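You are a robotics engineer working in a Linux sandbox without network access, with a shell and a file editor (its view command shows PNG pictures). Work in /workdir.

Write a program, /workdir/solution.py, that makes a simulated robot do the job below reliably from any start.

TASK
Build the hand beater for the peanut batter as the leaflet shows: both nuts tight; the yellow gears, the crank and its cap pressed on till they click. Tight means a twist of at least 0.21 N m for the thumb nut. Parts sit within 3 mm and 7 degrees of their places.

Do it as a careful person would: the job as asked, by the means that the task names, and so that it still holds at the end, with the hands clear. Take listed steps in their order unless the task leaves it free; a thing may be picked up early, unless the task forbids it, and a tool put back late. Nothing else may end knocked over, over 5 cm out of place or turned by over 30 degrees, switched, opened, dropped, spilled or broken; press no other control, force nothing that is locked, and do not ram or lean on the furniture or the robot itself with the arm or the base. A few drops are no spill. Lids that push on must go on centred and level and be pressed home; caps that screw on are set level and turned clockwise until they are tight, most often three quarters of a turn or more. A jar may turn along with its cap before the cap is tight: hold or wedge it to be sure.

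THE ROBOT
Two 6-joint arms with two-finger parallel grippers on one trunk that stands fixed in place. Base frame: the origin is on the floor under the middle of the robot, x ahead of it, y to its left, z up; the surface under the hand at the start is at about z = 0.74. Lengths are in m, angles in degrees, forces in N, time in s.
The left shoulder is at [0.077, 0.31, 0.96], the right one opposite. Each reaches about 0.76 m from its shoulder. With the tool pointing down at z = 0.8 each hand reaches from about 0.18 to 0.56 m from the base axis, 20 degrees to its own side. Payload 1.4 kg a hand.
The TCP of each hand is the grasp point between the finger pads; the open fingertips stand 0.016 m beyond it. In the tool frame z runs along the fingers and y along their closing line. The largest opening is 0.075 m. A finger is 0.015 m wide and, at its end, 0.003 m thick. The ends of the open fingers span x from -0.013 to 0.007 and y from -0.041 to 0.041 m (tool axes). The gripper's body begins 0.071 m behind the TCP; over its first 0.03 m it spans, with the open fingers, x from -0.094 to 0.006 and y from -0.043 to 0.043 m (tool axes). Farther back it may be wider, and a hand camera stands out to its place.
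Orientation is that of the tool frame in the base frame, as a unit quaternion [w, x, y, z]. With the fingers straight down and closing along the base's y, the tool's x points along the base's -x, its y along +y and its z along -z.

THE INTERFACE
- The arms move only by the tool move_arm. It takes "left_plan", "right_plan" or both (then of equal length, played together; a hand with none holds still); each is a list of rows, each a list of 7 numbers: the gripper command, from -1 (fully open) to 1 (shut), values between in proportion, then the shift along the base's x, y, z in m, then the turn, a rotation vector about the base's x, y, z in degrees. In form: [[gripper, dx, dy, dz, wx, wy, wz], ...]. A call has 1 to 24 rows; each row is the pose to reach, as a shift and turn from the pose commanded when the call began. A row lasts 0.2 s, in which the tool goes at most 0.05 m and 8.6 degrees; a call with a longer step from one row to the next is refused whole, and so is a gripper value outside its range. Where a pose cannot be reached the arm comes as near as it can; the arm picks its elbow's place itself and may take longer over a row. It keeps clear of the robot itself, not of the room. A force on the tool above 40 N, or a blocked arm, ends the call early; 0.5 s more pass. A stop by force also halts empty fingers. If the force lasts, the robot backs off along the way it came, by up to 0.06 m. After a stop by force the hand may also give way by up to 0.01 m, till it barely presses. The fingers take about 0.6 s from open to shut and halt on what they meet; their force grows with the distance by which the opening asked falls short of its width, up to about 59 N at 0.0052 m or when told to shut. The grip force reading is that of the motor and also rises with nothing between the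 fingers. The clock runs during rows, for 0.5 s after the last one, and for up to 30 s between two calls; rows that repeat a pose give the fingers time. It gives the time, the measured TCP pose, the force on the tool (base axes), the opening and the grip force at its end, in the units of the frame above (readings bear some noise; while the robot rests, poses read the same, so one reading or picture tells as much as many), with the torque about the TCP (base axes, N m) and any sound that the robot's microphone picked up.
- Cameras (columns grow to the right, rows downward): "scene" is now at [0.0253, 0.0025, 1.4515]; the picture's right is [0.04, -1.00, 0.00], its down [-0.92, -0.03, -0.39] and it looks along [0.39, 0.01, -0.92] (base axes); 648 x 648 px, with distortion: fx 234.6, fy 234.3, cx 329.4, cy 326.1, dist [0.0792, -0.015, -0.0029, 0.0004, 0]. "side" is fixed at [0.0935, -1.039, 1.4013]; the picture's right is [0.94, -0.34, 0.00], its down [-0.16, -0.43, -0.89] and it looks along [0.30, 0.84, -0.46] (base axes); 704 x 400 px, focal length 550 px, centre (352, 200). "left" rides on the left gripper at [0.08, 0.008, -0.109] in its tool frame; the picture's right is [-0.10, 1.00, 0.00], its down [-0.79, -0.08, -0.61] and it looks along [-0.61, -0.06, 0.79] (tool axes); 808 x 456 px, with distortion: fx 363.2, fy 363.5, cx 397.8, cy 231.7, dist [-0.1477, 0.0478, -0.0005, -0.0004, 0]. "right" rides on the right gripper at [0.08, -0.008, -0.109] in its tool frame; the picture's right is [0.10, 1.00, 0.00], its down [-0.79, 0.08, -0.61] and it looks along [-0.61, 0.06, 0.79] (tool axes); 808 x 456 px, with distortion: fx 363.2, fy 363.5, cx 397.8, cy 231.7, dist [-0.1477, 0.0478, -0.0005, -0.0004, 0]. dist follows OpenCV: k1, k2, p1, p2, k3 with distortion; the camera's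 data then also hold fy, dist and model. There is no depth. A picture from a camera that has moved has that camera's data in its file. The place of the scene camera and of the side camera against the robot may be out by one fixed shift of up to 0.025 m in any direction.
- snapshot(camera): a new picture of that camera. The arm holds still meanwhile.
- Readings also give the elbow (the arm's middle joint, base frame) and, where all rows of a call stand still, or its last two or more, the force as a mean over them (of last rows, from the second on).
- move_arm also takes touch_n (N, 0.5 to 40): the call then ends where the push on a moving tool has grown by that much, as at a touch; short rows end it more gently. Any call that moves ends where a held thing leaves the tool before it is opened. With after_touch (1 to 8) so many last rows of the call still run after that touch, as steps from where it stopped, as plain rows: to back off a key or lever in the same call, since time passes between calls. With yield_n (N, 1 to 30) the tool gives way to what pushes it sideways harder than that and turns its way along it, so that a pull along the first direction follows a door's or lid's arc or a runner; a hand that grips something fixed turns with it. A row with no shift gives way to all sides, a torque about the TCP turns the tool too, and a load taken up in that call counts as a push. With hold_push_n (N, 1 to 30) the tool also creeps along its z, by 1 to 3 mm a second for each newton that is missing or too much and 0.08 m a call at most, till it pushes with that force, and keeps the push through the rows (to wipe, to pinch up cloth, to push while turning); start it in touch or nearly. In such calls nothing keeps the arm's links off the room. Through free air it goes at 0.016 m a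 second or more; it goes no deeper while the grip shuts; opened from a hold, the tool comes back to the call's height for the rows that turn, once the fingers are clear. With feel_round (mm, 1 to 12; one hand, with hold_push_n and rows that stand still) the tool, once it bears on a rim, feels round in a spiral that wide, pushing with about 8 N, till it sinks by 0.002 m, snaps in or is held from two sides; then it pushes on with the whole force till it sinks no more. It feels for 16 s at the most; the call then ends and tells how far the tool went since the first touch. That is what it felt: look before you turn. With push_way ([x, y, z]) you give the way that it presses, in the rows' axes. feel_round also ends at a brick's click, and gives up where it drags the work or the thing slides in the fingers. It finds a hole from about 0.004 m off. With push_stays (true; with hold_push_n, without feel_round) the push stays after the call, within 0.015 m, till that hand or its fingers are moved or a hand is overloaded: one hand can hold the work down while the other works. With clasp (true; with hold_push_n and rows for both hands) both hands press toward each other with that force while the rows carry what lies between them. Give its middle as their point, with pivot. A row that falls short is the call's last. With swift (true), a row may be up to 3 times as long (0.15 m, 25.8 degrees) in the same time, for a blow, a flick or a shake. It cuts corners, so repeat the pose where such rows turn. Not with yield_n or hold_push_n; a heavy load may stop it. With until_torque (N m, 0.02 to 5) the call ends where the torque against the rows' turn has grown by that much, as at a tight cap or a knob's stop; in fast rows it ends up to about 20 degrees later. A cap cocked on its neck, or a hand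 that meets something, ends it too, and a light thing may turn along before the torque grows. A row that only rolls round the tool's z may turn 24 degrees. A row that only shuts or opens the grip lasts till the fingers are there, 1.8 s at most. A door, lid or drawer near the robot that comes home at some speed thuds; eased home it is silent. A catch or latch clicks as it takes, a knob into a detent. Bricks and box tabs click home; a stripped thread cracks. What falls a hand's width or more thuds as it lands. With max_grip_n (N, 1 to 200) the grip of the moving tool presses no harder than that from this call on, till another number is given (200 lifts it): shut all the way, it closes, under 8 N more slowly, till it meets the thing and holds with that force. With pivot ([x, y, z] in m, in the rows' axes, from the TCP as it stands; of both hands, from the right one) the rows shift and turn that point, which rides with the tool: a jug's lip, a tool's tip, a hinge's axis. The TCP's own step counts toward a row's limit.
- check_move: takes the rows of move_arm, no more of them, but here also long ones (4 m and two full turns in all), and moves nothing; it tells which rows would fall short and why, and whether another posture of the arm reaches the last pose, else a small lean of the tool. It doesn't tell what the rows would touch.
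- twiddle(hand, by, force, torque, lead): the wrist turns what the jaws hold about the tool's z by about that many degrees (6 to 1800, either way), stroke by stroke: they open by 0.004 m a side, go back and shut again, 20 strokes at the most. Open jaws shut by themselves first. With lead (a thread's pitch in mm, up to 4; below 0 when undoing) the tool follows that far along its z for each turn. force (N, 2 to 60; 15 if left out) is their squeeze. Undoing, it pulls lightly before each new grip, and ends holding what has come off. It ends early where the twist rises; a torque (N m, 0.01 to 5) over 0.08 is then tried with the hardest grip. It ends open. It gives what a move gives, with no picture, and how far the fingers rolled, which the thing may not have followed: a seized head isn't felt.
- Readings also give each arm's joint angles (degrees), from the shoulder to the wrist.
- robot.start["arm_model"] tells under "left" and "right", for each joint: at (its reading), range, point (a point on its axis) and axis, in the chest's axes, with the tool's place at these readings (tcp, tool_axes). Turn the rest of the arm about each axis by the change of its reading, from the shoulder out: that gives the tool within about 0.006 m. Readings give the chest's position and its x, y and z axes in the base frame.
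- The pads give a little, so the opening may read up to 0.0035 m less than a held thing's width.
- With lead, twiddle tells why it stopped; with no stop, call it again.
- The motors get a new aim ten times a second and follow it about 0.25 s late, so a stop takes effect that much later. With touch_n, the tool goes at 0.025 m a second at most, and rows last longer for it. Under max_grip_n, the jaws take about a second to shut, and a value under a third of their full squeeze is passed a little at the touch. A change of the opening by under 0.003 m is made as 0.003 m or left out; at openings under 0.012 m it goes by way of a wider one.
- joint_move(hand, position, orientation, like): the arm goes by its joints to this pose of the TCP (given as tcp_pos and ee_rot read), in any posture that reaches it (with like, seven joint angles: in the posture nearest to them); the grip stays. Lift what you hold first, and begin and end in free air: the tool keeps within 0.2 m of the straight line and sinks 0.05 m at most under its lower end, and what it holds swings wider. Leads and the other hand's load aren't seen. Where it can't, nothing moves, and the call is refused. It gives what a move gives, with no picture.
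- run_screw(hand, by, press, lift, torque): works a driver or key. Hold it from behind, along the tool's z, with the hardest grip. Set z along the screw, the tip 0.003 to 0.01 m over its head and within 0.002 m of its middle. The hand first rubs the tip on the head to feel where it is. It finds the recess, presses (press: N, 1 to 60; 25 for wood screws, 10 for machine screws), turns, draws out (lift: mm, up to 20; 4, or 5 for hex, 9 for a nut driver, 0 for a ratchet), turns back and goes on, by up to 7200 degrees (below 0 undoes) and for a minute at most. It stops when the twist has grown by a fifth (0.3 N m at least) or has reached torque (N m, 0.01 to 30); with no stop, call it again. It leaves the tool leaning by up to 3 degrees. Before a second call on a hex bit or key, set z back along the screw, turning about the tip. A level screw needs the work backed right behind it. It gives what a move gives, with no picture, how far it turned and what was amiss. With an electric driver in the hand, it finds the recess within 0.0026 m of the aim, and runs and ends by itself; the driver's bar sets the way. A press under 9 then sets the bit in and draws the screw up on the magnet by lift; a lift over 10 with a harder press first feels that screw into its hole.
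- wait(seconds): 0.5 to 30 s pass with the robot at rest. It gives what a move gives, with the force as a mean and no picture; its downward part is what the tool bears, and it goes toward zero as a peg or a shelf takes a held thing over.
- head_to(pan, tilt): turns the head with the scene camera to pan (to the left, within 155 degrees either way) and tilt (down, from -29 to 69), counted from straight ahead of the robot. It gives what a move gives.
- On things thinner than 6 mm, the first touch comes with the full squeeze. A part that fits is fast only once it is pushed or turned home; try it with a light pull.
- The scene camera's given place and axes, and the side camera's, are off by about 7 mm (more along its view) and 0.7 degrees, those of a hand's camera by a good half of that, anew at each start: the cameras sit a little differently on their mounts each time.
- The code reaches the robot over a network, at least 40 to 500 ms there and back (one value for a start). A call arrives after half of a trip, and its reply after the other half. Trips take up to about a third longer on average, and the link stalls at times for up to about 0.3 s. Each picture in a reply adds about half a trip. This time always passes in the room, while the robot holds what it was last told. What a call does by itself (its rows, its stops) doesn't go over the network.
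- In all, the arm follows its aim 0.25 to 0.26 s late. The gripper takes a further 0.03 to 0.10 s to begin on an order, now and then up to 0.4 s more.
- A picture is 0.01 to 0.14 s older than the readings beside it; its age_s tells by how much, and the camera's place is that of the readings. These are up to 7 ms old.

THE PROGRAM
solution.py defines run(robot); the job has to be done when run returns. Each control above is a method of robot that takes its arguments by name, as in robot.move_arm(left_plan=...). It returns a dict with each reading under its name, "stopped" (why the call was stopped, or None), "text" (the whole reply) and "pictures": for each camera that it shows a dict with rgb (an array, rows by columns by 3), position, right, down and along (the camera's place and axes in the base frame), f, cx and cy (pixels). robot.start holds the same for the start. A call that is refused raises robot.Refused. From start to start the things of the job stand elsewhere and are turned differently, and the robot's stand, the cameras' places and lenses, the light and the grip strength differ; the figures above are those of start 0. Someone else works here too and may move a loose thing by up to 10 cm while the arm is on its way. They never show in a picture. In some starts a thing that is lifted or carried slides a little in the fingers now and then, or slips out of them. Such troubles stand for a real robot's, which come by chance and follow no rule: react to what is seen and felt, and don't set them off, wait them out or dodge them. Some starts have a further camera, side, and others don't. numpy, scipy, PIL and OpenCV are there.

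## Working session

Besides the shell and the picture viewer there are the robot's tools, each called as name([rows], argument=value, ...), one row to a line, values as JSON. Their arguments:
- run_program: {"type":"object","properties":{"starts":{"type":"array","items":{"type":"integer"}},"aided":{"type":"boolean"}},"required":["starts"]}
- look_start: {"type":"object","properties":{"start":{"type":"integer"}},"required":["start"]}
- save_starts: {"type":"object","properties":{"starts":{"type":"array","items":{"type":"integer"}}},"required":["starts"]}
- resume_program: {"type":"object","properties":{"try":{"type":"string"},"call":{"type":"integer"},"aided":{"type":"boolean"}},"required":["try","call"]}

Start 0 reads:
clock: 0.0
left_tcp_pos: [0.263, 0.4559, 0.9826]
left_ee_rot: [-0.004, 0.002, 1.0, 0.007]
left_ft_force: [0.4, -0.1, 0.5]
left_ft_torque: [-0.01, -0.01, 0.0]
left_opening: 0.075
left_finger_force: 0.1
left_joint angles: [-31.7, 4.3, 0.0, 99.7, 76.0, 90.9, -31.9]
left_elbow: [0.094, 0.321, 1.223]
right_tcp_pos: [0.309, -0.1262, 0.9605]
right_ee_rot: [0.0, 0.0, 1.0, 0.004]
right_ft_force: [0.1, -0.4, 0.1]
right_ft_torque: [0.0, 0.02, 0.02]
right_opening: 0.075
right_finger_force: 0.0
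right_joint angles: [30.4, 14.8, 0.0, 92.2, 72.7, 89.6, 30.5]
right_elbow: [0.1349, -0.2559, 1.2149]
chest position: [-0.0001, 0.0002, 0.9598]
chest axes: [[1.0, 0.0, 0.0], [0.0, 1.0, 0.0], [0.0, 0.0, 1.0]]
head pan, tilt: [2.0, 66.9]
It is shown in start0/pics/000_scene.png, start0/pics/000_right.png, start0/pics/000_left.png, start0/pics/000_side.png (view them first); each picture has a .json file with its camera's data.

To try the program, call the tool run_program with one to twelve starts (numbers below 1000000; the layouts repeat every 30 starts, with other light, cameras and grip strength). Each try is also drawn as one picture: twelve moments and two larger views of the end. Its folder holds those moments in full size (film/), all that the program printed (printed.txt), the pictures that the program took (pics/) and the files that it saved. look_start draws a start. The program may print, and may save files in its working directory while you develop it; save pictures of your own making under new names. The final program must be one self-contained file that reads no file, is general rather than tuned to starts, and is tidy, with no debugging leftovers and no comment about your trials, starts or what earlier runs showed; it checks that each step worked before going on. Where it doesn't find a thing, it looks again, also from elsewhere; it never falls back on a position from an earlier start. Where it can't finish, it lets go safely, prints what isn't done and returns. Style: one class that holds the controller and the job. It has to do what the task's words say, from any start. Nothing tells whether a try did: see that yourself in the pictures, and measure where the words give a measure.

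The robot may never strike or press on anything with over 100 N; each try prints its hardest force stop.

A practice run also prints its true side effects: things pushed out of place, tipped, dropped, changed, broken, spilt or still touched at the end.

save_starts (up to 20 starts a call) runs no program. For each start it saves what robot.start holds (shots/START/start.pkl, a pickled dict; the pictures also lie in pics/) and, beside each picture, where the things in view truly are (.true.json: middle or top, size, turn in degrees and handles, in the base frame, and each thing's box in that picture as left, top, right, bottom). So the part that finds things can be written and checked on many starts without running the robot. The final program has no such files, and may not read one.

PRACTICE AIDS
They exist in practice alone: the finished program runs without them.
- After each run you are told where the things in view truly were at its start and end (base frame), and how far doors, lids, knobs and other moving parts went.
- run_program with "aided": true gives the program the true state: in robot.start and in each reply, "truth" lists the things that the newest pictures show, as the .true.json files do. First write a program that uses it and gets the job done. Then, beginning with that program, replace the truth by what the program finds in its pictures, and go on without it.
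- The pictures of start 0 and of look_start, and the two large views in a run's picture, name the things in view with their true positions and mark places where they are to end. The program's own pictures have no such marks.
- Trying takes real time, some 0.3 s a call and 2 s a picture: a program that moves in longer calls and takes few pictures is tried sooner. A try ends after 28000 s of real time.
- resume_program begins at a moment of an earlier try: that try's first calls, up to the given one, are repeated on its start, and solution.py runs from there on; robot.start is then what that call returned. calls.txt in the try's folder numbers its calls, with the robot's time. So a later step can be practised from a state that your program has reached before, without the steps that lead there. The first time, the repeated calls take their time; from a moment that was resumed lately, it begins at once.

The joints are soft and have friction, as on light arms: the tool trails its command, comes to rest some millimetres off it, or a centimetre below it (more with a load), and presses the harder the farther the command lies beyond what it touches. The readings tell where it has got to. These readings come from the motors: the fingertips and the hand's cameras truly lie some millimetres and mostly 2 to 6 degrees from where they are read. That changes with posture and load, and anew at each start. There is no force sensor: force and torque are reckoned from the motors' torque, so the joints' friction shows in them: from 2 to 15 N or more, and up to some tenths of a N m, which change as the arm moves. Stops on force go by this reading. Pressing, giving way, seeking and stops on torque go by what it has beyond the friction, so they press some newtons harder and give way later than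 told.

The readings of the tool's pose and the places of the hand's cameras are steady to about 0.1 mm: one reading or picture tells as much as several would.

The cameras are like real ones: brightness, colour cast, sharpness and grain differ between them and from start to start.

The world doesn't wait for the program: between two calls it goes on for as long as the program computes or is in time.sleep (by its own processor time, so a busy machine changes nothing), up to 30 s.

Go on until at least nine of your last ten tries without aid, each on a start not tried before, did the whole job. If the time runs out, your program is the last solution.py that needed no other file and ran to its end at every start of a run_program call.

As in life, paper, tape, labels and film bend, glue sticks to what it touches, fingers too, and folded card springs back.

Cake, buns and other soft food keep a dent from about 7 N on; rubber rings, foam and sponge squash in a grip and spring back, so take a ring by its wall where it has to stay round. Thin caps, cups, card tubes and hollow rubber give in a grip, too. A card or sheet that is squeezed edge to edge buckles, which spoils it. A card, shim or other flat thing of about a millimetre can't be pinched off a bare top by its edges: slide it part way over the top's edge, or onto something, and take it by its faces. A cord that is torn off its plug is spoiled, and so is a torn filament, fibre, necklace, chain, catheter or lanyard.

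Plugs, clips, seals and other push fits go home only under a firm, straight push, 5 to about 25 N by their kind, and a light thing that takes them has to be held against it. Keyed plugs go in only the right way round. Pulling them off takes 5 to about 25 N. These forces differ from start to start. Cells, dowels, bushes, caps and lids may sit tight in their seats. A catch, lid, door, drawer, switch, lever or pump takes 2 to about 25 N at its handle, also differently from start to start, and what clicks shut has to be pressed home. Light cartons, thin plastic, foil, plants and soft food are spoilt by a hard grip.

```bash
cd /workdir; ls -laR . | head -60; cat start0/pics/*.json; nproc; free -g; python3 -V
```

```text
.:
total 16
drwxr-xr-x  4 agent agent 4096 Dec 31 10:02 .
drwxr-xr-x 22 root  root  4096 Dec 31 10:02 ..
drwxr-xr-x  2 agent agent 4096 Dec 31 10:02 pics
drwxr-xr-x  3 agent agent 4096 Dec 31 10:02 start0

./pics:
total 8
drwxr-xr-x 2 agent agent 4096 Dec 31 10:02 .
drwxr-xr-x 4 agent agent 4096 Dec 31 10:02 ..

./start0:
total 12
drwxr-xr-x 3 agent agent 4096 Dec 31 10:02 .
drwxr-xr-x 4 agent agent 4096 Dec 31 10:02 ..
drwxr-xr-x 2 agent agent 4096 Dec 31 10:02 pics

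./start0/pics:
total 1824
drwxr-xr-x 2 agent agent   4096 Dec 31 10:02 .
drwxr-xr-x 3 agent agent   4096 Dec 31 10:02 ..
-rw-r--r-- 1 agent agent    277 Jan  1  1970 000_left.json
-rw-r--r-- 1 agent agent 433785 Jan  1  1970 000_left.png
-rw-r--r-- 1 agent agent    278 Jan  1  1970 000_right.json
-rw-r--r-- 1 agent agent 519049 Jan  1  1970 000_right.png
-rw-r--r-- 1 agent agent    275 Jan  1  1970 000_scene.json
-rw-r--r-- 1 agent agent 511134 Jan  1  1970 000_scene.png
-rw-r--r-- 1 agent agent    197 Jan  1  1970 000_side.json
-rw-r--r-- 1 agent agent 375720 Jan  1  1970 000_side.png
{"position": [0.1835, 0.463, 1.0919], "right": [0.1026, 0.9946, 0.0137], "down": [0.7911, -0.0898, 0.605], "along": [0.6031, -0.0512, -0.7961], "f": 363.2, "cx": 397.8, "cy": 231.7, "fy": 363.5, "dist": [-0.1477, 0.0478, -0.0005, -0.0004, 0], "model": "radial", "age_s": 0.033}{"position": [0.2285, -0.1352, 1.0701], "right": [-0.0954, 0.9954, 0.009], "down": [0.7868, 0.0699, 0.6133], "along": [0.6098, 0.0656, -0.7898], "f": 363.2, "cx": 397.8, "cy": 231.7, "fy": 363.5, "dist": [-0.1477, 0.0478, -0.0005, -0.0004, 0], "model": "radial", "age_s": 0.043}{"position": [0.0253, 0.0025, 1.4515], "right": [0.0357, -0.9994, 0.0], "down": [-0.9195, -0.0329, -0.3918], "along": [0.3915, 0.014, -0.9201], "f": 234.6, "cx": 329.4, "cy": 326.1, "fy": 234.3, "dist": [0.0792, -0.015, -0.0029, 0.0004, 0], "model": "radial", "age_s": 0.027}{"position": [0.0935, -1.039, 1.4013], "right": [0.9406, -0.3395, 0.0], "down": [-0.1561, -0.4326, -0.888], "along": [0.3014, 0.8352, -0.4599], "f": 549.5, "cx": 352.0, "cy": 200.0, "age_s": 0.103}2
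               total        used        free      shared  buff/cache   available
Mem:               3           0           3           0           0           3
Swap:              0           0           0
Python 3.13.15
```

View /workdir/start0/pics/000_scene.png

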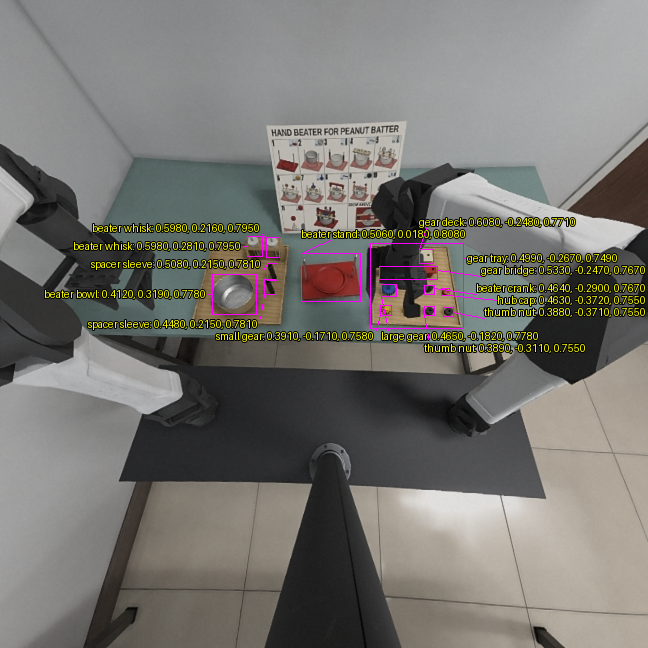

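View /workdir/start0/pics/000_right.png

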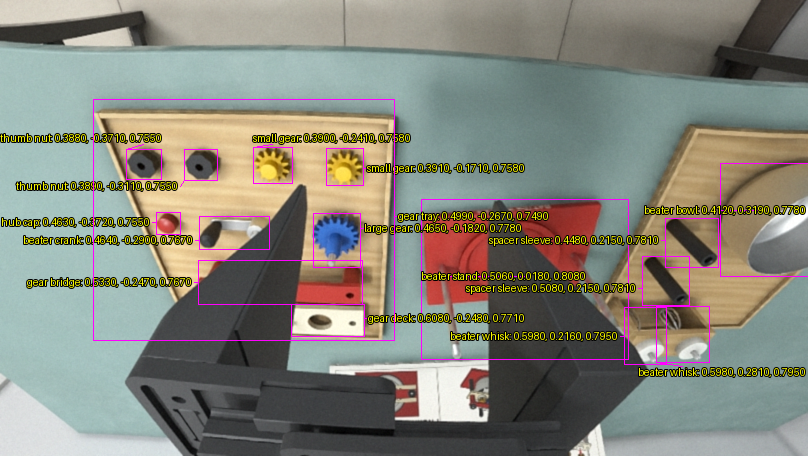

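View /workdir/start0/pics/000_left.png

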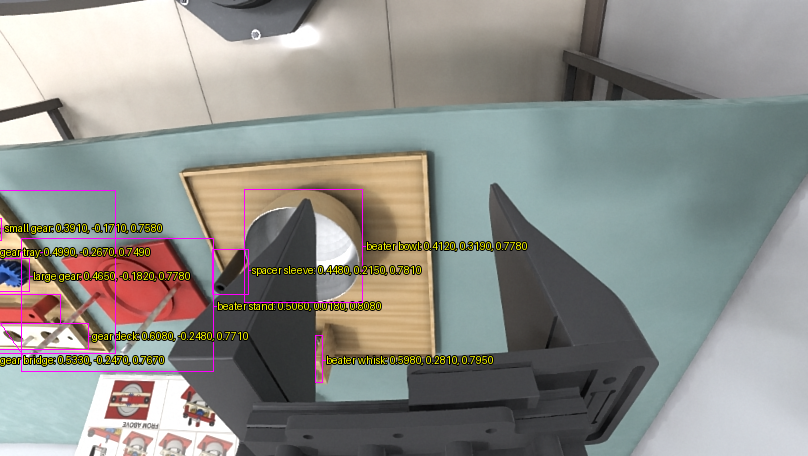

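View /workdir/start0/pics/000_side.png

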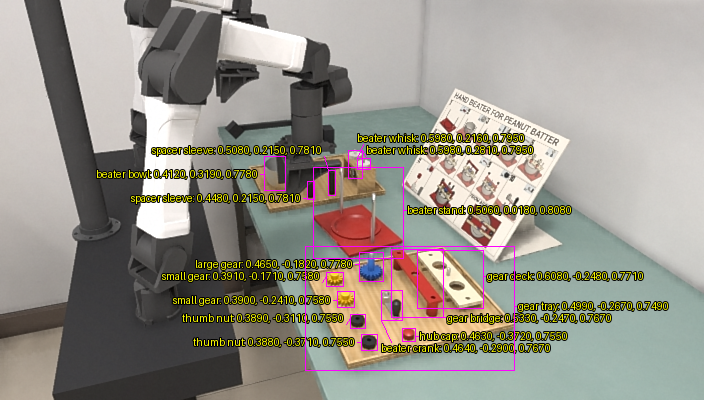

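save_starts(starts=[0,1,2,3,4,5,6,7,8,9,10,11,12,13,14,15,16,17,18,19])

```text
shots/0: start.pkl, pics/000_scene.true.json, pics/000_right.true.json, pics/000_left.true.json, pics/000_side.true.json
shots/1: start.pkl, pics/000_scene.true.json, pics/000_right.true.json, pics/000_left.true.json, pics/000_side.true.json
shots/2: start.pkl, pics/000_scene.true.json, pics/000_right.true.json, pics/000_left.true.json, pics/000_side.true.json
shots/3: start.pkl, pics/000_scene.true.json, pics/000_right.true.json, pics/000_left.true.json, pics/000_side.true.json
shots/4: start.pkl, pics/000_scene.true.json, pics/000_right.true.json, pics/000_left.true.json, pics/000_side.true.json
shots/5: start.pkl, pics/000_scene.true.json, pics/000_right.true.json, pics/000_left.true.json, pics/000_side.true.json
shots/6: start.pkl, pics/000_scene.true.json, pics/000_right.true.json, pics/000_left.true.json, pics/000_side.true.json
shots/7: start.pkl, pics/000_scene.true.json, pics/000_right.true.json, pics/000_left.true.json, pics/000_side.true.json
shots/8: start.pkl, pics/000_scene.true.json, pics/000_right.true.json, pics/000_left.true.json, pics/000_side.true.json
shots/9: start.pkl, pics/000_scene.true.json, pics/000_right.true.json, pics/000_left.true.json, pics/000_side.true.json
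shots/10: start.pkl, pics/000_scene.true.json, pics/000_right.true.json, pics/000_left.true.json, pics/000_side.true.json
shots/11: start.pkl, pics/000_scene.true.json, pics/000_right.true.json, pics/000_left.true.json, pics/000_side.true.json
shots/12: start.pkl, pics/000_scene.true.json, pics/000_right.true.json, pics/000_left.true.json, pics/000_side.true.json
shots/13: start.pkl, pics/000_scene.true.json, pics/000_right.true.json, pics/000_left.true.json, pics/000_side.true.json
shots/14: start.pkl, pics/000_scene.true.json, pics/000_right.true.json, pics/000_left.true.json, pics/000_side.true.json
shots/15: start.pkl, pics/000_scene.true.json, pics/000_right.true.json, pics/000_left.true.json, pics/000_side.true.json
shots/16: start.pkl, pics/000_scene.true.json, pics/000_right.true.json, pics/000_left.true.json, pics/000_side.true.json
shots/17: start.pkl, pics/000_scene.true.json, pics/000_right.true.json, pics/000_left.true.json, pics/000_side.true.json
shots/18: start.pkl, pics/000_scene.true.json, pics/000_right.true.json, pics/000_left.true.json, pics/000_side.true.json
shots/19: start.pkl, pics/000_scene.true.json, pics/000_right.true.json, pics/000_left.true.json, pics/000_side.true.json
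```

```bash
cd /workdir; ls . shots shots/0 shots/0/pics; cat shots/0/pics/000_scene.true.json; echo; python3 -c "
import pickle
d=pickle.load(open('shots/0/start.pkl','rb'))
for k,v in d.items():
    if k=='pictures':
        for c,p in v.items(): print(c,{a:(b if a!='rgb' else b.shape) for a,b in p.items()})
    else: print(k,':',v)
"; pip list 2>/dev/null
```

```text
.:
pics
shots
start0

shots:
0
1
10
11
12
13
14
15
16
17
18
19
2
3
4
5
6
7
8
9

shots/0:
pics
start.pkl

shots/0/pics:
000_left.json
000_left.png
000_left.true.json
000_right.json
000_right.png
000_right.true.json
000_scene.json
000_scene.png
000_scene.true.json
000_side.json
000_side.png
000_side.true.json
{"time_s": 0.0, "things": [{"name": "beater stand", "centre": [0.506, 0.018, 0.808], "size": [0.2, 0.14, 0.137], "yaw": -82.0, "tilt": 0, "foot_top_z": [0.74, 0.877], "box": [301, 253, 360, 301]}, {"name": "beater bowl", "centre": [0.412, 0.319, 0.778], "size": [0.124, 0.124, 0.06], "yaw": -89.0, "tilt": 0, "foot_top_z": [0.748, 0.808], "box": [212, 274, 256, 314]}, {"name": "gear deck", "centre": [0.608, -0.248, 0.771], "size": [0.188, 0.052, 0.026], "yaw": -91.0, "tilt": 0, "foot_top_z": [0.758, 0.784], "box": [419, 249, 433, 263]}, {"name": "spacer sleeve", "centre": [0.508, 0.215, 0.781], "size": [0.018, 0.018, 0.066], "yaw": -89.0, "tilt": 0, "foot_top_z": [0.748, 0.814], "box": [267, 263, 277, 280]}, {"name": "beater whisk", "centre": [0.598, 0.281, 0.795], "size": [0.037, 0.037, 0.086], "yaw": -89.0, "tilt": 0, "foot_top_z": [0.752, 0.838], "box": [247, 236, 262, 256]}, {"name": "spacer sleeve", "centre": [0.448, 0.215, 0.781], "size": [0.018, 0.018, 0.066], "yaw": -89.0, "tilt": 0, "foot_top_z": [0.748, 0.814], "box": [264, 279, 275, 294]}, {"name": "beater whisk", "centre": [0.598, 0.216, 0.795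], "size": [0.037, 0.037, 0.086], "yaw": -89.0, "tilt": 0, "foot_top_z": [0.752, 0.838], "box": [266, 237, 279, 257]}, {"name": "large gear", "centre": [0.465, -0.182, 0.778], "size": [0.049, 0.049, 0.061], "yaw": -91.0, "tilt": 0, "foot_top_z": [0.748, 0.809], "box": [381, 284, 396, 296]}, {"name": "gear bridge", "centre": [0.533, -0.247, 0.767], "size": [0.184, 0.028, 0.038], "yaw": -91.0, "tilt": 0, "foot_top_z": [0.748, 0.786], "box": [379, 266, 437, 279]}, {"name": "small gear", "centre": [0.391, -0.171, 0.758], "size": [0.033, 0.033, 0.02], "yaw": -91.0, "tilt": 0, "foot_top_z": [0.748, 0.768], "box": [380, 305, 391, 315]}, {"name": "thumb nut", "centre": [0.389, -0.311, 0.755], "size": [0.028, 0.028, 0.014], "yaw": -91.0, "tilt": 0, "foot_top_z": [0.748, 0.762], "box": [424, 306, 434, 315]}, {"name": "small gear", "centre": [0.39, -0.241, 0.758], "size": [0.033, 0.033, 0.02], "yaw": -91.0, "tilt": 0, "foot_top_z": [0.748, 0.768]}, {"name": "thumb nut", "centre": [0.388, -0.371, 0.755], "size": [0.028, 0.028, 0.014], "yaw": -91.0, "tilt": 0, "foot_top_z": [0.748, 0.762], "box": [443, 307, 453, 316]}, {"name": "beater crank", "centre": [0.464, -0.29, 0.767], "size": [0.068, 0.021, 0.038], "yaw": -91.0, "tilt": 0, "foot_top_z": [0.748, 0.786], "box": [424, 285, 434, 294]}, {"name": "hub cap", "centre": [0.463, -0.372, 0.755], "size": [0.021, 0.021, 0.014], "yaw": -91.0, "tilt": 0, "foot_top_z": [0.748, 0.762], "box": [441, 288, 449, 295]}, {"name": "gear tray", "centre": [0.499, -0.267, 0.749], "size": [0.28, 0.32, 0.018], "yaw": -91.0, "tilt": 0, "foot_top_z": [0.74, 0.758], "box": [370, 243, 463, 328]}]}
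stopped : None
text : clock: 0.0
left_tcp_pos: [0.263, 0.4559, 0.9826]
left_ee_rot: [-0.004, 0.002, 1.0, 0.007]
left_ft_force: [0.4, -0.1, 0.5]
left_ft_torque: [-0.01, -0.01, 0.0]
left_opening: 0.075
left_finger_force: 0.1
left_joint angles: [-31.7, 4.3, 0.0, 99.7, 76.0, 90.9, -31.9]
left_elbow: [0.094, 0.321, 1.223]
right_tcp_pos: [0.309, -0.1262, 0.9605]
right_ee_rot: [0.0, 0.0, 1.0, 0.004]
right_ft_force: [0.1, -0.4, 0.1]
right_ft_torque: [0.0, 0.02, 0.02]
right_opening: 0.075
right_finger_force: 0.0
right_joint angles: [30.4, 14.8, 0.0, 92.2, 72.7, 89.6, 30.5]
right_elbow: [0.1349, -0.2559, 1.2149]
chest position: [-0.0001, 0.0002, 0.9598]
chest axes: [[1.0, 0.0, 0.0], [0.0, 1.0, 0.0], [0.0, 0.0, 1.0]]
head pan, tilt: [2.0, 66.9]
clock : 0.0
left_tcp_pos : [0.263, 0.4559, 0.9826]
left_ee_rot : [-0.004, 0.002, 1.0, 0.007]
left_ft_force : [0.4, -0.1, 0.5]
left_ft_torque : [-0.01, -0.01, 0.0]
left_opening : 0.075
left_finger_force : 0.1
left_joint angles : [-31.7, 4.3, 0.0, 99.7, 76.0, 90.9, -31.9]
left_elbow : [0.094, 0.321, 1.223]
right_tcp_pos : [0.309, -0.1262, 0.9605]
right_ee_rot : [0.0, 0.0, 1.0, 0.004]
right_ft_force : [0.1, -0.4, 0.1]
right_ft_torque : [0.0, 0.02, 0.02]
right_opening : 0.075
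right_finger_force : 0.0
right_joint angles : [30.4, 14.8, 0.0, 92.2, 72.7, 89.6, 30.5]
right_elbow : [0.1349, -0.2559, 1.2149]
chest position : [-0.0001, 0.0002, 0.9598]
chest axes : [[1.0, 0.0, 0.0], [0.0, 1.0, 0.0], [0.0, 0.0, 1.0]]
head pan, tilt : [2.0, 66.9]
scene {'position': array([0.0253, 0.0025, 1.4515]), 'right': array([ 0.0357, -0.9994,  0.    ]), 'down': array([-0.9195, -0.0329, -0.3918]), 'along': array([ 0.3915,  0.014 , -0.9201]), 'f': 234.6, 'cx': 329.4, 'cy': 326.1, 'fy': 234.3, 'dist': array([ 0.0792, -0.015 , -0.0029,  0.0004,  0.    ]), 'model': 'radial', 'age_s': 0.027, 'rgb': (648, 648, 3)}
right {'position': array([ 0.2285, -0.1352,  1.0701]), 'right': array([-0.0954,  0.9954,  0.009 ]), 'down': array([0.7868, 0.0699, 0.6133]), 'along': array([ 0.6098,  0.0656, -0.7898]), 'f': 363.2, 'cx': 397.8, 'cy': 231.7, 'fy': 363.5, 'dist': array([-0.1477,  0.0478, -0.0005, -0.0004,  0.    ]), 'model': 'radial', 'age_s': 0.043, 'rgb': (456, 808, 3)}
left {'position': array([0.1835, 0.463 , 1.0919]), 'right': array([0.1026, 0.9946, 0.0137]), 'down': array([ 0.7911, -0.0898,  0.605 ]), 'along': array([ 0.6031, -0.0512, -0.7961]), 'f': 363.2, 'cx': 397.8, 'cy': 231.7, 'fy': 363.5, 'dist': array([-0.1477,  0.0478, -0.0005, -0.0004,  0.    ]), 'model': 'radial', 'age_s': 0.033, 'rgb': (456, 808, 3)}
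side {'position': array([ 0.0935, -1.039 ,  1.4013]), 'right': array([ 0.9406, -0.3395,  0.    ]), 'down': array([-0.1561, -0.4326, -0.888 ]), 'along': array([ 0.3014,  0.8352, -0.4599]), 'f': 549.5, 'cx': 352.0, 'cy': 200.0, 'age_s': 0.103, 'rgb': (400, 704, 3)}
arm_model : {'left': {'at': [-31.72, 4.28, 0.0, 99.67, 76.0, 90.91, -31.91], 'range': [[-148.0, 173.0], [-88.0, 118.0], [0.0, 0.0], [2.0, 175.0], [-88.0, 88.0], [2.0, 178.0], [-118.0, 118.0]], 'point': [[0.06, 0.3, -0.0409], [0.077, 0.3105, 0.0], [0.077, 0.3105, 0.0], [0.0938, 0.3208, 0.2633], [0.3083, 0.4535, 0.2624], [0.342, 0.4743, 0.1885], [0.3081, 0.454, 0.1531]], 'axis': [[0.0, 0.0, -1.0], [-0.5258, 0.8506, 0.0], [0.0, 0.0, 0.0], [-0.5258, 0.8506, 0.0], [-0.5258, 0.8506, 0.0], [0.8506, 0.5258, 0.0008], [0.0076, -0.0139, 0.9999]], 'slides': [False, False, False, False, False, False, False], 'tcp': [0.2631, 0.456, 0.0225], 'tool_axes': [[-1.0, 0.0032, 0.0077], [0.0033, 0.9999, 0.0139], [-0.0076, 0.0139, -0.9999]]}, 'right': {'at': [30.44, 14.82, 0.0, 92.23, 72.68, 89.58, 30.45], 'range': [[-148.0, 173.0], [-88.0, 118.0], [0.0, 0.0], [2.0, 175.0], [-88.0, 88.0], [2.0, 178.0], [-118.0, 118.0]], 'point': [[0.06, -0.3, -0.0409], [0.0772, -0.2898, 0.0], [0.0772, -0.2898, 0.0], [0.1354, -0.2556, 0.2552], [0.3526, -0.1281, 0.2408], [0.3869, -0.1079, 0.167], [0.3529, -0.1276, 0.1315]], 'axis': [[0.0, 0.0, 1.0], [-0.5066, 0.8622, 0.0], [0.0, 0.0, 0.0], [-0.5066, 0.8622, 0.0], [-0.5066, 0.8622, 0.0], [-0.8622, -0.5066, -0.0048], [0.0004, 0.0088, -1.0]], 'slides': [False, False, False, False, False, False, False], 'tcp': [0.309, -0.1264, 0.0005], 'tool_axes': [[-1.0, 0.0003, -0.0004], [0.0002, 1.0, 0.0088], [0.0004, 0.0088, -1.0]]}}
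```

save_starts(starts=[20,21,22,23,24,25,26,27,28,29])

```text
shots/20: start.pkl, pics/000_scene.true.json, pics/000_right.true.json, pics/000_left.true.json, pics/000_side.true.json
shots/21: start.pkl, pics/000_scene.true.json, pics/000_right.true.json, pics/000_left.true.json, pics/000_side.true.json
shots/22: start.pkl, pics/000_scene.true.json, pics/000_right.true.json, pics/000_left.true.json, pics/000_side.true.json
shots/23: start.pkl, pics/000_scene.true.json, pics/000_right.true.json, pics/000_left.true.json, pics/000_side.true.json
shots/24: start.pkl, pics/000_scene.true.json, pics/000_right.true.json, pics/000_left.true.json, pics/000_side.true.json
shots/25: start.pkl, pics/000_scene.true.json, pics/000_right.true.json, pics/000_left.true.json, pics/000_side.true.json
shots/26: start.pkl, pics/000_scene.true.json, pics/000_right.true.json, pics/000_left.true.json, pics/000_side.true.json
shots/27: start.pkl, pics/000_scene.true.json, pics/000_right.true.json, pics/000_left.true.json, pics/000_side.true.json
shots/28: start.pkl, pics/000_scene.true.json, pics/000_right.true.json, pics/000_left.true.json, pics/000_side.true.json
shots/29: start.pkl, pics/000_scene.true.json, pics/000_right.true.json, pics/000_left.true.json, pics/000_side.true.json
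```

```bash
cd /workdir; cat > lay.py <<'E'
import json,glob,pickle,numpy as np
def things(s):
    out=[]
    for f in glob.glob(f'shots/{s}/pics/*.true.json'):
        for t in json.load(open(f))['things']:
            if not any(o['name']==t['name'] and np.allclose(o['centre'],t['centre']) for o in out): out.append(t)
    return out
if __name__=='__main__':
  for s in range(30):
    T=things(s); d=pickle.load(open(f'shots/{s}/start.pkl','rb'))
    print(s,len(T),d['left_tcp_pos'],d['right_tcp_pos'],d['head pan, tilt'],d['chest position'],list(d['pictures']))
    for t in sorted(T,key=lambda t:t['name']):
        if s in(1,2) or t['name'] in('beater stand','gear tray','beater bowl') or t['name'] not in [q['name'] for q in things(0)]: print('    ',t['name'],t['centre'],t['size'],t['yaw'],t['foot_top_z'])
E
python3 lay.py; python3 -c "
import cv2,scipy,numpy;print(cv2.__version__,scipy.__version__,numpy.__version__)
import importlib
for m in ['matplotlib','mujoco','torch','sklearn','numba','skimage']:
    print(m, importlib.util.find_spec(m) is not None)"; which gcc g++
```

```text
0 16 [0.263, 0.4559, 0.9826] [0.309, -0.1262, 0.9605] [2.0, 66.9] [-0.0001, 0.0002, 0.9598] ['scene', 'right', 'left', 'side']
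     beater bowl [0.412, 0.319, 0.778] [0.124, 0.124, 0.06] -89.0 [0.748, 0.808]
     beater stand [0.506, 0.018, 0.808] [0.2, 0.14, 0.137] -82.0 [0.74, 0.877]
     gear tray [0.499, -0.267, 0.749] [0.28, 0.32, 0.018] -91.0 [0.74, 0.758]
1 16 [0.3488, 0.1858, 0.9602] [0.3253, -0.0794, 0.9604] [8.8, 59.8] [0.0002, 0.0002, 0.96] ['scene', 'right', 'left', 'side']
     beater bowl [0.371, 0.372, 0.778] [0.124, 0.124, 0.06] -88.0 [0.748, 0.808]
     beater crank [0.412, -0.233, 0.767] [0.068, 0.021, 0.038] -90.0 [0.748, 0.786]
     beater stand [0.474, 0.078, 0.808] [0.2, 0.14, 0.137] -85.0 [0.74, 0.877]
     beater whisk [0.557, 0.338, 0.795] [0.037, 0.037, 0.086] -88.0 [0.752, 0.838]
     beater whisk [0.559, 0.273, 0.795] [0.037, 0.037, 0.086] -88.0 [0.752, 0.838]
     gear bridge [0.48, -0.19, 0.767] [0.184, 0.028, 0.038] -90.0 [0.748, 0.786]
     gear deck [0.555, -0.19, 0.771] [0.188, 0.052, 0.026] -90.0 [0.758, 0.784]
     gear tray [0.447, -0.21, 0.749] [0.28, 0.32, 0.018] -90.0 [0.74, 0.758]
     hub cap [0.412, -0.315, 0.755] [0.021, 0.021, 0.014] -90.0 [0.748, 0.762]
     large gear [0.412, -0.125, 0.778] [0.049, 0.049, 0.061] -90.0 [0.748, 0.809]
     small gear [0.337, -0.115, 0.758] [0.033, 0.033, 0.02] -90.0 [0.748, 0.768]
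     small gear [0.337, -0.185, 0.758] [0.033, 0.033, 0.02] -90.0 [0.748, 0.768]
     spacer sleeve [0.469, 0.27, 0.781] [0.018, 0.018, 0.066] -88.0 [0.748, 0.814]
     spacer sleeve [0.409, 0.268, 0.781] [0.018, 0.018, 0.066] -88.0 [0.748, 0.814]
     thumb nut [0.337, -0.255, 0.755] [0.028, 0.028, 0.014] -90.0 [0.748, 0.762]
     thumb nut [0.337, -0.315, 0.755] [0.028, 0.028, 0.014] -90.0 [0.748, 0.762]
2 16 [0.3038, 0.5495, 0.9604] [0.2778, -0.4445, 0.9589] [7.0, 55.8] [0.0002, 0.0001, 0.9599] ['scene', 'right', 'left', 'side']
     beater bowl [0.418, 0.376, 0.778] [0.124, 0.124, 0.06] -88.0 [0.748, 0.808]
     beater crank [0.463, -0.235, 0.767] [0.068, 0.021, 0.038] -90.0 [0.748, 0.786]
     beater stand [0.488, 0.082, 0.808] [0.2, 0.14, 0.137] -95.0 [0.74, 0.877]
     beater whisk [0.604, 0.341, 0.795] [0.037, 0.037, 0.086] -88.0 [0.752, 0.838]
     beater whisk [0.605, 0.276, 0.795] [0.037, 0.037, 0.086] -88.0 [0.752, 0.838]
     gear bridge [0.532, -0.192, 0.767] [0.184, 0.028, 0.038] -90.0 [0.748, 0.786]
     gear deck [0.607, -0.192, 0.771] [0.188, 0.052, 0.026] -90.0 [0.758, 0.784]
     hub cap [0.463, -0.316, 0.755] [0.021, 0.021, 0.014] -90.0 [0.748, 0.762]
     large gear [0.464, -0.126, 0.778] [0.049, 0.049, 0.061] -90.0 [0.748, 0.809]
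     small gear [0.389, -0.116, 0.758] [0.033, 0.033, 0.02] -90.0 [0.748, 0.768]
     small gear [0.389, -0.186, 0.758] [0.033, 0.033, 0.02] -90.0 [0.748, 0.768]
     spacer sleeve [0.515, 0.274, 0.781] [0.018, 0.018, 0.066] -88.0 [0.748, 0.814]
     spacer sleeve [0.455, 0.272, 0.781] [0.018, 0.018, 0.066] -88.0 [0.748, 0.814]
     thumb nut [0.388, -0.256, 0.755] [0.028, 0.028, 0.014] -90.0 [0.748, 0.762]
     thumb nut [0.388, -0.316, 0.755] [0.028, 0.028, 0.014] -90.0 [0.748, 0.762]
     whisk tray [0.493, 0.373, 0.778] [0.28, 0.32, 0.076] -88.0 [0.74, 0.816]
3 16 [0.3735, 0.1949, 0.9599] [0.3215, -0.0932, 0.9605] [5.3, 58.4] [-0.0001, 0.0, 0.96] ['scene', 'right', 'left', 'side']
     beater bowl [0.376, 0.357, 0.778] [0.124, 0.124, 0.06] -90.0 [0.748, 0.808]
     beater stand [0.459, 0.072, 0.808] [0.2, 0.14, 0.137] -91.0 [0.74, 0.877]
     whisk tray [0.451, 0.353, 0.778] [0.28, 0.32, 0.076] -90.0 [0.74, 0.816]
4 16 [0.3447, 0.1909, 0.9606] [0.2744, -0.4446, 0.9792] [8.2, 59.6] [-0.0, -0.0001, 0.96] ['scene', 'right', 'left', 'side']
     beater bowl [0.365, 0.389, 0.778] [0.124, 0.124, 0.06] -93.0 [0.748, 0.808]
     beater stand [0.463, 0.064, 0.808] [0.2, 0.14, 0.137] -81.0 [0.74, 0.877]
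     whisk tray [0.44, 0.38, 0.778] [0.28, 0.32, 0.076] -93.0 [0.74, 0.816]
5 16 [0.3485, 0.192, 0.9599] [0.279, -0.4447, 0.9594] [7.6, 59.6] [-0.0001, -0.0, 0.9598] ['scene', 'right', 'left', 'side']
     beater bowl [0.424, 0.391, 0.778] [0.124, 0.124, 0.06] -89.0 [0.748, 0.808]
     beater stand [0.498, 0.076, 0.808] [0.2, 0.14, 0.137] -94.0 [0.74, 0.877]
     whisk tray [0.499, 0.387, 0.778] [0.28, 0.32, 0.076] -89.0 [0.74, 0.816]
6 16 [0.2441, 0.486, 0.9589] [0.3211, -0.0936, 0.9603] [5.7, 57.5] [0.0003, 0.0001, 0.9599] ['scene', 'right', 'left', 'side']
     beater bowl [0.372, 0.365, 0.778] [0.124, 0.124, 0.06] -90.0 [0.748, 0.808]
     beater stand [0.46, 0.094, 0.808] [0.2, 0.14, 0.137] -84.0 [0.74, 0.877]
     gear tray [0.447, -0.21, 0.749] [0.28, 0.32, 0.018] -90.0 [0.74, 0.758]
7 16 [0.2618, 0.4661, 1.0201] [0.2634, -0.4662, 0.9594] [6.9, 49.2] [-0.0001, -0.0001, 0.96] ['scene', 'right', 'left', 'side']
     beater bowl [0.423, 0.343, 0.778] [0.124, 0.124, 0.06] -93.0 [0.748, 0.808]
     beater stand [0.486, 0.039, 0.808] [0.2, 0.14, 0.137] -91.0 [0.74, 0.877]
     gear tray [0.494, -0.274, 0.749] [0.28, 0.32, 0.018] -94.0 [0.74, 0.758]
8 16 [0.3439, 0.1952, 0.9606] [0.3229, -0.0857, 0.9605] [6.1, 58.0] [0.0001, -0.0001, 0.9598] ['scene', 'right', 'left', 'side']
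     beater bowl [0.369, 0.346, 0.778] [0.124, 0.124, 0.06] -90.0 [0.748, 0.808]
     beater stand [0.467, 0.077, 0.808] [0.2, 0.14, 0.137] -83.0 [0.74, 0.877]
     whisk tray [0.444, 0.341, 0.778] [0.28, 0.32, 0.076] -90.0 [0.74, 0.816]
9 16 [0.2625, 0.4597, 0.9899] [0.2572, -0.4644, 1.014] [1.5, 61.4] [-0.0, 0.0001, 0.96] ['scene', 'right', 'left', 'side']
     beater bowl [0.422, 0.315, 0.778] [0.124, 0.124, 0.06] -90.0 [0.748, 0.808]
     beater stand [0.504, 0.038, 0.808] [0.2, 0.14, 0.137] -81.0 [0.74, 0.877]
     whisk tray [0.497, 0.31, 0.778] [0.28, 0.32, 0.076] -90.0 [0.74, 0.816]
10 16 [0.2474, 0.4827, 0.9933] [0.2737, -0.4433, 0.9583] [8.6, 65.0] [0.0002, -0.0002, 0.9599] ['scene', 'right', 'left', 'side']
     beater bowl [0.372, 0.383, 0.778] [0.124, 0.124, 0.06] -90.0 [0.748, 0.808]
     beater stand [0.451, 0.059, 0.808] [0.2, 0.14, 0.137] -90.0 [0.74, 0.877]
     whisk tray [0.447, 0.379, 0.778] [0.28, 0.32, 0.076] -90.0 [0.74, 0.816]
11 16 [0.2478, 0.4799, 0.9598] [0.3105, -0.1243, 0.9603] [4.8, 50.0] [-0.0001, 0.0001, 0.9599] ['scene', 'right', 'left', 'side']
     beater bowl [0.421, 0.383, 0.778] [0.124, 0.124, 0.06] -89.0 [0.748, 0.808]
     beater stand [0.488, 0.058, 0.808] [0.2, 0.14, 0.137] -90.0 [0.74, 0.877]
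     gear tray [0.497, -0.21, 0.749] [0.28, 0.32, 0.018] -90.0 [0.74, 0.758]
12 16 [0.261, 0.4647, 0.9847] [0.3156, -0.1135, 0.9605] [-1.0, 58.1] [0.0001, 0.0001, 0.96] ['scene', 'right', 'left', 'side']
     beater bowl [0.415, 0.321, 0.778] [0.124, 0.124, 0.06] -85.0 [0.748, 0.808]
     beater stand [0.491, 0.046, 0.808] [0.2, 0.14, 0.137] -94.0 [0.74, 0.877]
     gear tray [0.497, -0.26, 0.749] [0.28, 0.32, 0.018] -90.0 [0.74, 0.758]
13 16 [0.2641, 0.4608, 1.0027] [0.3442, -0.1928, 0.96] [-0.2, 49.5] [-0.0001, 0.0, 0.9599] ['scene', 'right', 'left', 'side']
     beater bowl [0.41, 0.33, 0.778] [0.124, 0.124, 0.06] -86.0 [0.748, 0.808]
     beater stand [0.478, 0.004, 0.808] [0.2, 0.14, 0.137] -86.0 [0.74, 0.877]
     gear tray [0.497, -0.26, 0.749] [0.28, 0.32, 0.018] -90.0 [0.74, 0.758]
14 16 [0.3347, 0.2123, 0.9598] [0.2717, -0.4497, 0.9997] [6.1, 62.2] [-0.0001, -0.0001, 0.9599] ['scene', 'right', 'left', 'side']
     beater bowl [0.361, 0.335, 0.778] [0.124, 0.124, 0.06] -83.0 [0.748, 0.808]
     beater stand [0.463, 0.058, 0.808] [0.2, 0.14, 0.137] -90.0 [0.74, 0.877]
     whisk tray [0.436, 0.339, 0.778] [0.28, 0.32, 0.076] -83.0 [0.74, 0.816]
15 16 [0.2511, 0.477, 1.0115] [0.3089, -0.1257, 0.9605] [2.4, 45.5] [0.0001, -0.0, 0.9602] ['scene', 'right', 'left', 'side']
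     beater bowl [0.425, 0.352, 0.778] [0.124, 0.124, 0.06] -89.0 [0.748, 0.808]
     beater stand [0.495, 0.06, 0.808] [0.2, 0.14, 0.137] -88.0 [0.74, 0.877]
     gear tray [0.497, -0.21, 0.749] [0.28, 0.32, 0.018] -90.0 [0.74, 0.758]
16 16 [0.3022, 0.1464, 1.0153] [0.254, -0.4741, 0.9843] [3.9, 49.2] [-0.0001, 0.0001, 0.96] ['scene', 'right', 'left', 'side']
     beater bowl [0.417, 0.3, 0.778] [0.124, 0.124, 0.06] -94.0 [0.748, 0.808]
     beater stand [0.482, 0.011, 0.808] [0.2, 0.14, 0.137] -90.0 [0.74, 0.877]
     whisk tray [0.491, 0.29, 0.778] [0.28, 0.32, 0.076] -94.0 [0.74, 0.816]
17 16 [0.3374, 0.207, 0.9602] [0.2749, -0.4474, 0.9589] [8.0, 53.9] [-0.0, -0.0, 0.96] ['scene', 'right', 'left', 'side']
     beater bowl [0.413, 0.375, 0.778] [0.124, 0.124, 0.06] -91.0 [0.748, 0.808]
     beater stand [0.507, 0.073, 0.808] [0.2, 0.14, 0.137] -75.0 [0.74, 0.877]
     whisk tray [0.487, 0.369, 0.778] [0.28, 0.32, 0.076] -91.0 [0.74, 0.816]
18 16 [0.3465, 0.1867, 0.9604] [0.271, -0.4446, 1.0066] [5.8, 47.0] [-0.0, -0.0, 0.9599] ['scene', 'right', 'left', 'side']
     beater bowl [0.419, 0.368, 0.778] [0.124, 0.124, 0.06] -92.0 [0.748, 0.808]
     beater stand [0.499, 0.077, 0.808] [0.2, 0.14, 0.137] -101.0 [0.74, 0.877]
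     whisk tray [0.494, 0.361, 0.778] [0.28, 0.32, 0.076] -92.0 [0.74, 0.816]
19 16 [0.3013, 0.1399, 1.0214] [0.277, -0.4391, 0.9575] [11.7, 60.0] [-0.0001, -0.0, 0.9601] ['scene', 'right', 'left', 'side']
     beater bowl [0.366, 0.375, 0.778] [0.124, 0.124, 0.06] -87.0 [0.748, 0.808]
     beater stand [0.473, 0.087, 0.808] [0.2, 0.14, 0.137] -83.0 [0.74, 0.877]
     gear tray [0.447, -0.21, 0.749] [0.28, 0.32, 0.018] -90.0 [0.74, 0.758]
20 16 [0.3379, 0.2035, 0.9602] [0.3236, -0.0805, 0.96] [5.8, 55.8] [-0.0, 0.0, 0.96] ['scene', 'right', 'left', 'side']
     beater bowl [0.412, 0.374, 0.778] [0.124, 0.124, 0.06] -87.0 [0.748, 0.808]
     beater stand [0.481, 0.066, 0.808] [0.2, 0.14, 0.137] -92.0 [0.74, 0.877]
     gear tray [0.497, -0.21, 0.749] [0.28, 0.32, 0.018] -90.0 [0.74, 0.758]
21 16 [0.3537, 0.1757, 0.9605] [0.2707, -0.4496, 1.0117] [10.0, 67.7] [0.0, -0.0001, 0.9601] ['scene', 'right', 'left', 'side']
     beater bowl [0.417, 0.372, 0.778] [0.124, 0.124, 0.06] -94.0 [0.748, 0.808]
     beater stand [0.501, 0.05, 0.808] [0.2, 0.14, 0.137] -88.0 [0.74, 0.877]
     whisk tray [0.492, 0.362, 0.778] [0.28, 0.32, 0.076] -94.0 [0.74, 0.816]
22 16 [0.2469, 0.4849, 0.9596] [0.2749, -0.4465, 1.0132] [9.6, 63.2] [0.0, 0.0, 0.9601] ['scene', 'right', 'left', 'side']
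     beater bowl [0.412, 0.377, 0.778] [0.124, 0.124, 0.06] -85.0 [0.748, 0.808]
     beater stand [0.497, 0.053, 0.808] [0.2, 0.14, 0.137] -87.0 [0.74, 0.877]
     whisk tray [0.487, 0.379, 0.778] [0.28, 0.32, 0.076] -85.0 [0.74, 0.816]
23 16 [0.3289, 0.2174, 1.0002] [0.2781, -0.4463, 1.0108] [9.0, 53.8] [-0.0, 0.0001, 0.9602] ['scene', 'right', 'left', 'side']
     beater bowl [0.426, 0.379, 0.778] [0.124, 0.124, 0.06] -91.0 [0.748, 0.808]
     beater stand [0.498, 0.076, 0.808] [0.2, 0.14, 0.137] -108.0 [0.74, 0.877]
     whisk tray [0.501, 0.373, 0.778] [0.28, 0.32, 0.076] -91.0 [0.74, 0.816]
24 16 [0.2516, 0.4781, 0.9985] [0.2736, -0.4517, 0.9591] [7.3, 53.7] [-0.0, -0.0001, 0.9601] ['scene', 'right', 'left', 'side']
     beater bowl [0.427, 0.354, 0.778] [0.124, 0.124, 0.06] -90.0 [0.748, 0.808]
     beater stand [0.493, 0.06, 0.808] [0.2, 0.14, 0.137] -100.0 [0.74, 0.877]
     whisk tray [0.502, 0.349, 0.778] [0.28, 0.32, 0.076] -90.0 [0.74, 0.816]
25 16 [0.2476, 0.4777, 1.0204] [0.2714, -0.4454, 1.017] [9.8, 48.9] [0.0001, 0.0, 0.96] ['scene', 'right', 'left', 'side']
     beater bowl [0.425, 0.363, 0.778] [0.124, 0.124, 0.06] -91.0 [0.748, 0.808]
     beater stand [0.497, 0.075, 0.808] [0.2, 0.14, 0.137] -98.0 [0.74, 0.877]
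     whisk tray [0.5, 0.357, 0.778] [0.28, 0.32, 0.076] -91.0 [0.74, 0.816]
26 16 [0.2473, 0.481, 0.9934] [0.275, -0.4481, 0.9593] [7.3, 55.8] [-0.0003, 0.0, 0.9599] ['scene', 'right', 'left', 'side']
     beater bowl [0.413, 0.361, 0.778] [0.124, 0.124, 0.06] -86.0 [0.748, 0.808]
     beater stand [0.506, 0.073, 0.808] [0.2, 0.14, 0.137] -69.0 [0.74, 0.877]
     whisk tray [0.488, 0.362, 0.778] [0.28, 0.32, 0.076] -86.0 [0.74, 0.816]
27 16 [0.3076, 0.5455, 0.9603] [0.2742, -0.4464, 1.0178] [5.7, 61.4] [0.0002, 0.0001, 0.9602] ['scene', 'right', 'left', 'side']
     beater bowl [0.428, 0.382, 0.778] [0.124, 0.124, 0.06] -90.0 [0.748, 0.808]
     beater stand [0.495, 0.057, 0.808] [0.2, 0.14, 0.137] -96.0 [0.74, 0.877]
     whisk tray [0.503, 0.377, 0.778] [0.28, 0.32, 0.076] -90.0 [0.74, 0.816]
28 16 [0.2514, 0.4767, 0.9589] [0.2719, -0.4515, 0.9586] [4.1, 54.3] [-0.0001, 0.0, 0.9602] ['scene', 'right', 'left', 'side']
     beater bowl [0.417, 0.357, 0.778] [0.124, 0.124, 0.06] -91.0 [0.748, 0.808]
     beater stand [0.495, 0.061, 0.808] [0.2, 0.14, 0.137] -88.0 [0.74, 0.877]
     whisk tray [0.492, 0.351, 0.778] [0.28, 0.32, 0.076] -91.0 [0.74, 0.816]
29 16 [0.2655, 0.4571, 0.9947] [0.3148, -0.1091, 0.9603] [-2.6, 52.6] [0.0, 0.0001, 0.9601] ['scene', 'right', 'left', 'side']
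     beater bowl [0.42, 0.309, 0.778] [0.124, 0.124, 0.06] -93.0 [0.748, 0.808]
     beater stand [0.494, 0.028, 0.808] [0.2, 0.14, 0.137] -97.0 [0.74, 0.877]
     gear tray [0.497, -0.26, 0.749] [0.28, 0.32, 0.018] -90.0 [0.74, 0.758]
4.12.0 1.16.1 2.3.5
matplotlib False
mujoco True
torch False
sklearn False
numba False
skimage Falsewhich: no gcc in (/usr/local/sbin:/usr/local/bin:/usr/sbin:/usr/bin:/sbin:/bin)
which: no g++ in (/usr/local/sbin:/usr/local/bin:/usr/sbin:/usr/bin:/sbin:/bin)
```

```bash
cd /workdir; mkdir -p v; python3 -c "
import pickle,numpy as np,cv2
ims=[]
for s in range(1,13):
    d=pickle.load(open(f'shots/{s}/start.pkl','rb'))
    ims.append(d['pictures']['side']['rgb'][:,100:604])
m=np.vstack([np.hstack(ims[i*4:i*4+4]) for i in range(3)])
cv2.imwrite('v/m.png',m[:,:,::-1])
d=pickle.load(open('shots/7/start.pkl','rb'))
im=d['pictures']['scene']['rgb'][170:440,190:510]
cv2.imwrite('v/s.png',cv2.resize(im,None,fx=4,fy=4,interpolation=cv2.INTER_CUBIC)[:,:,::-1])
"
```

```text
(no output)
```

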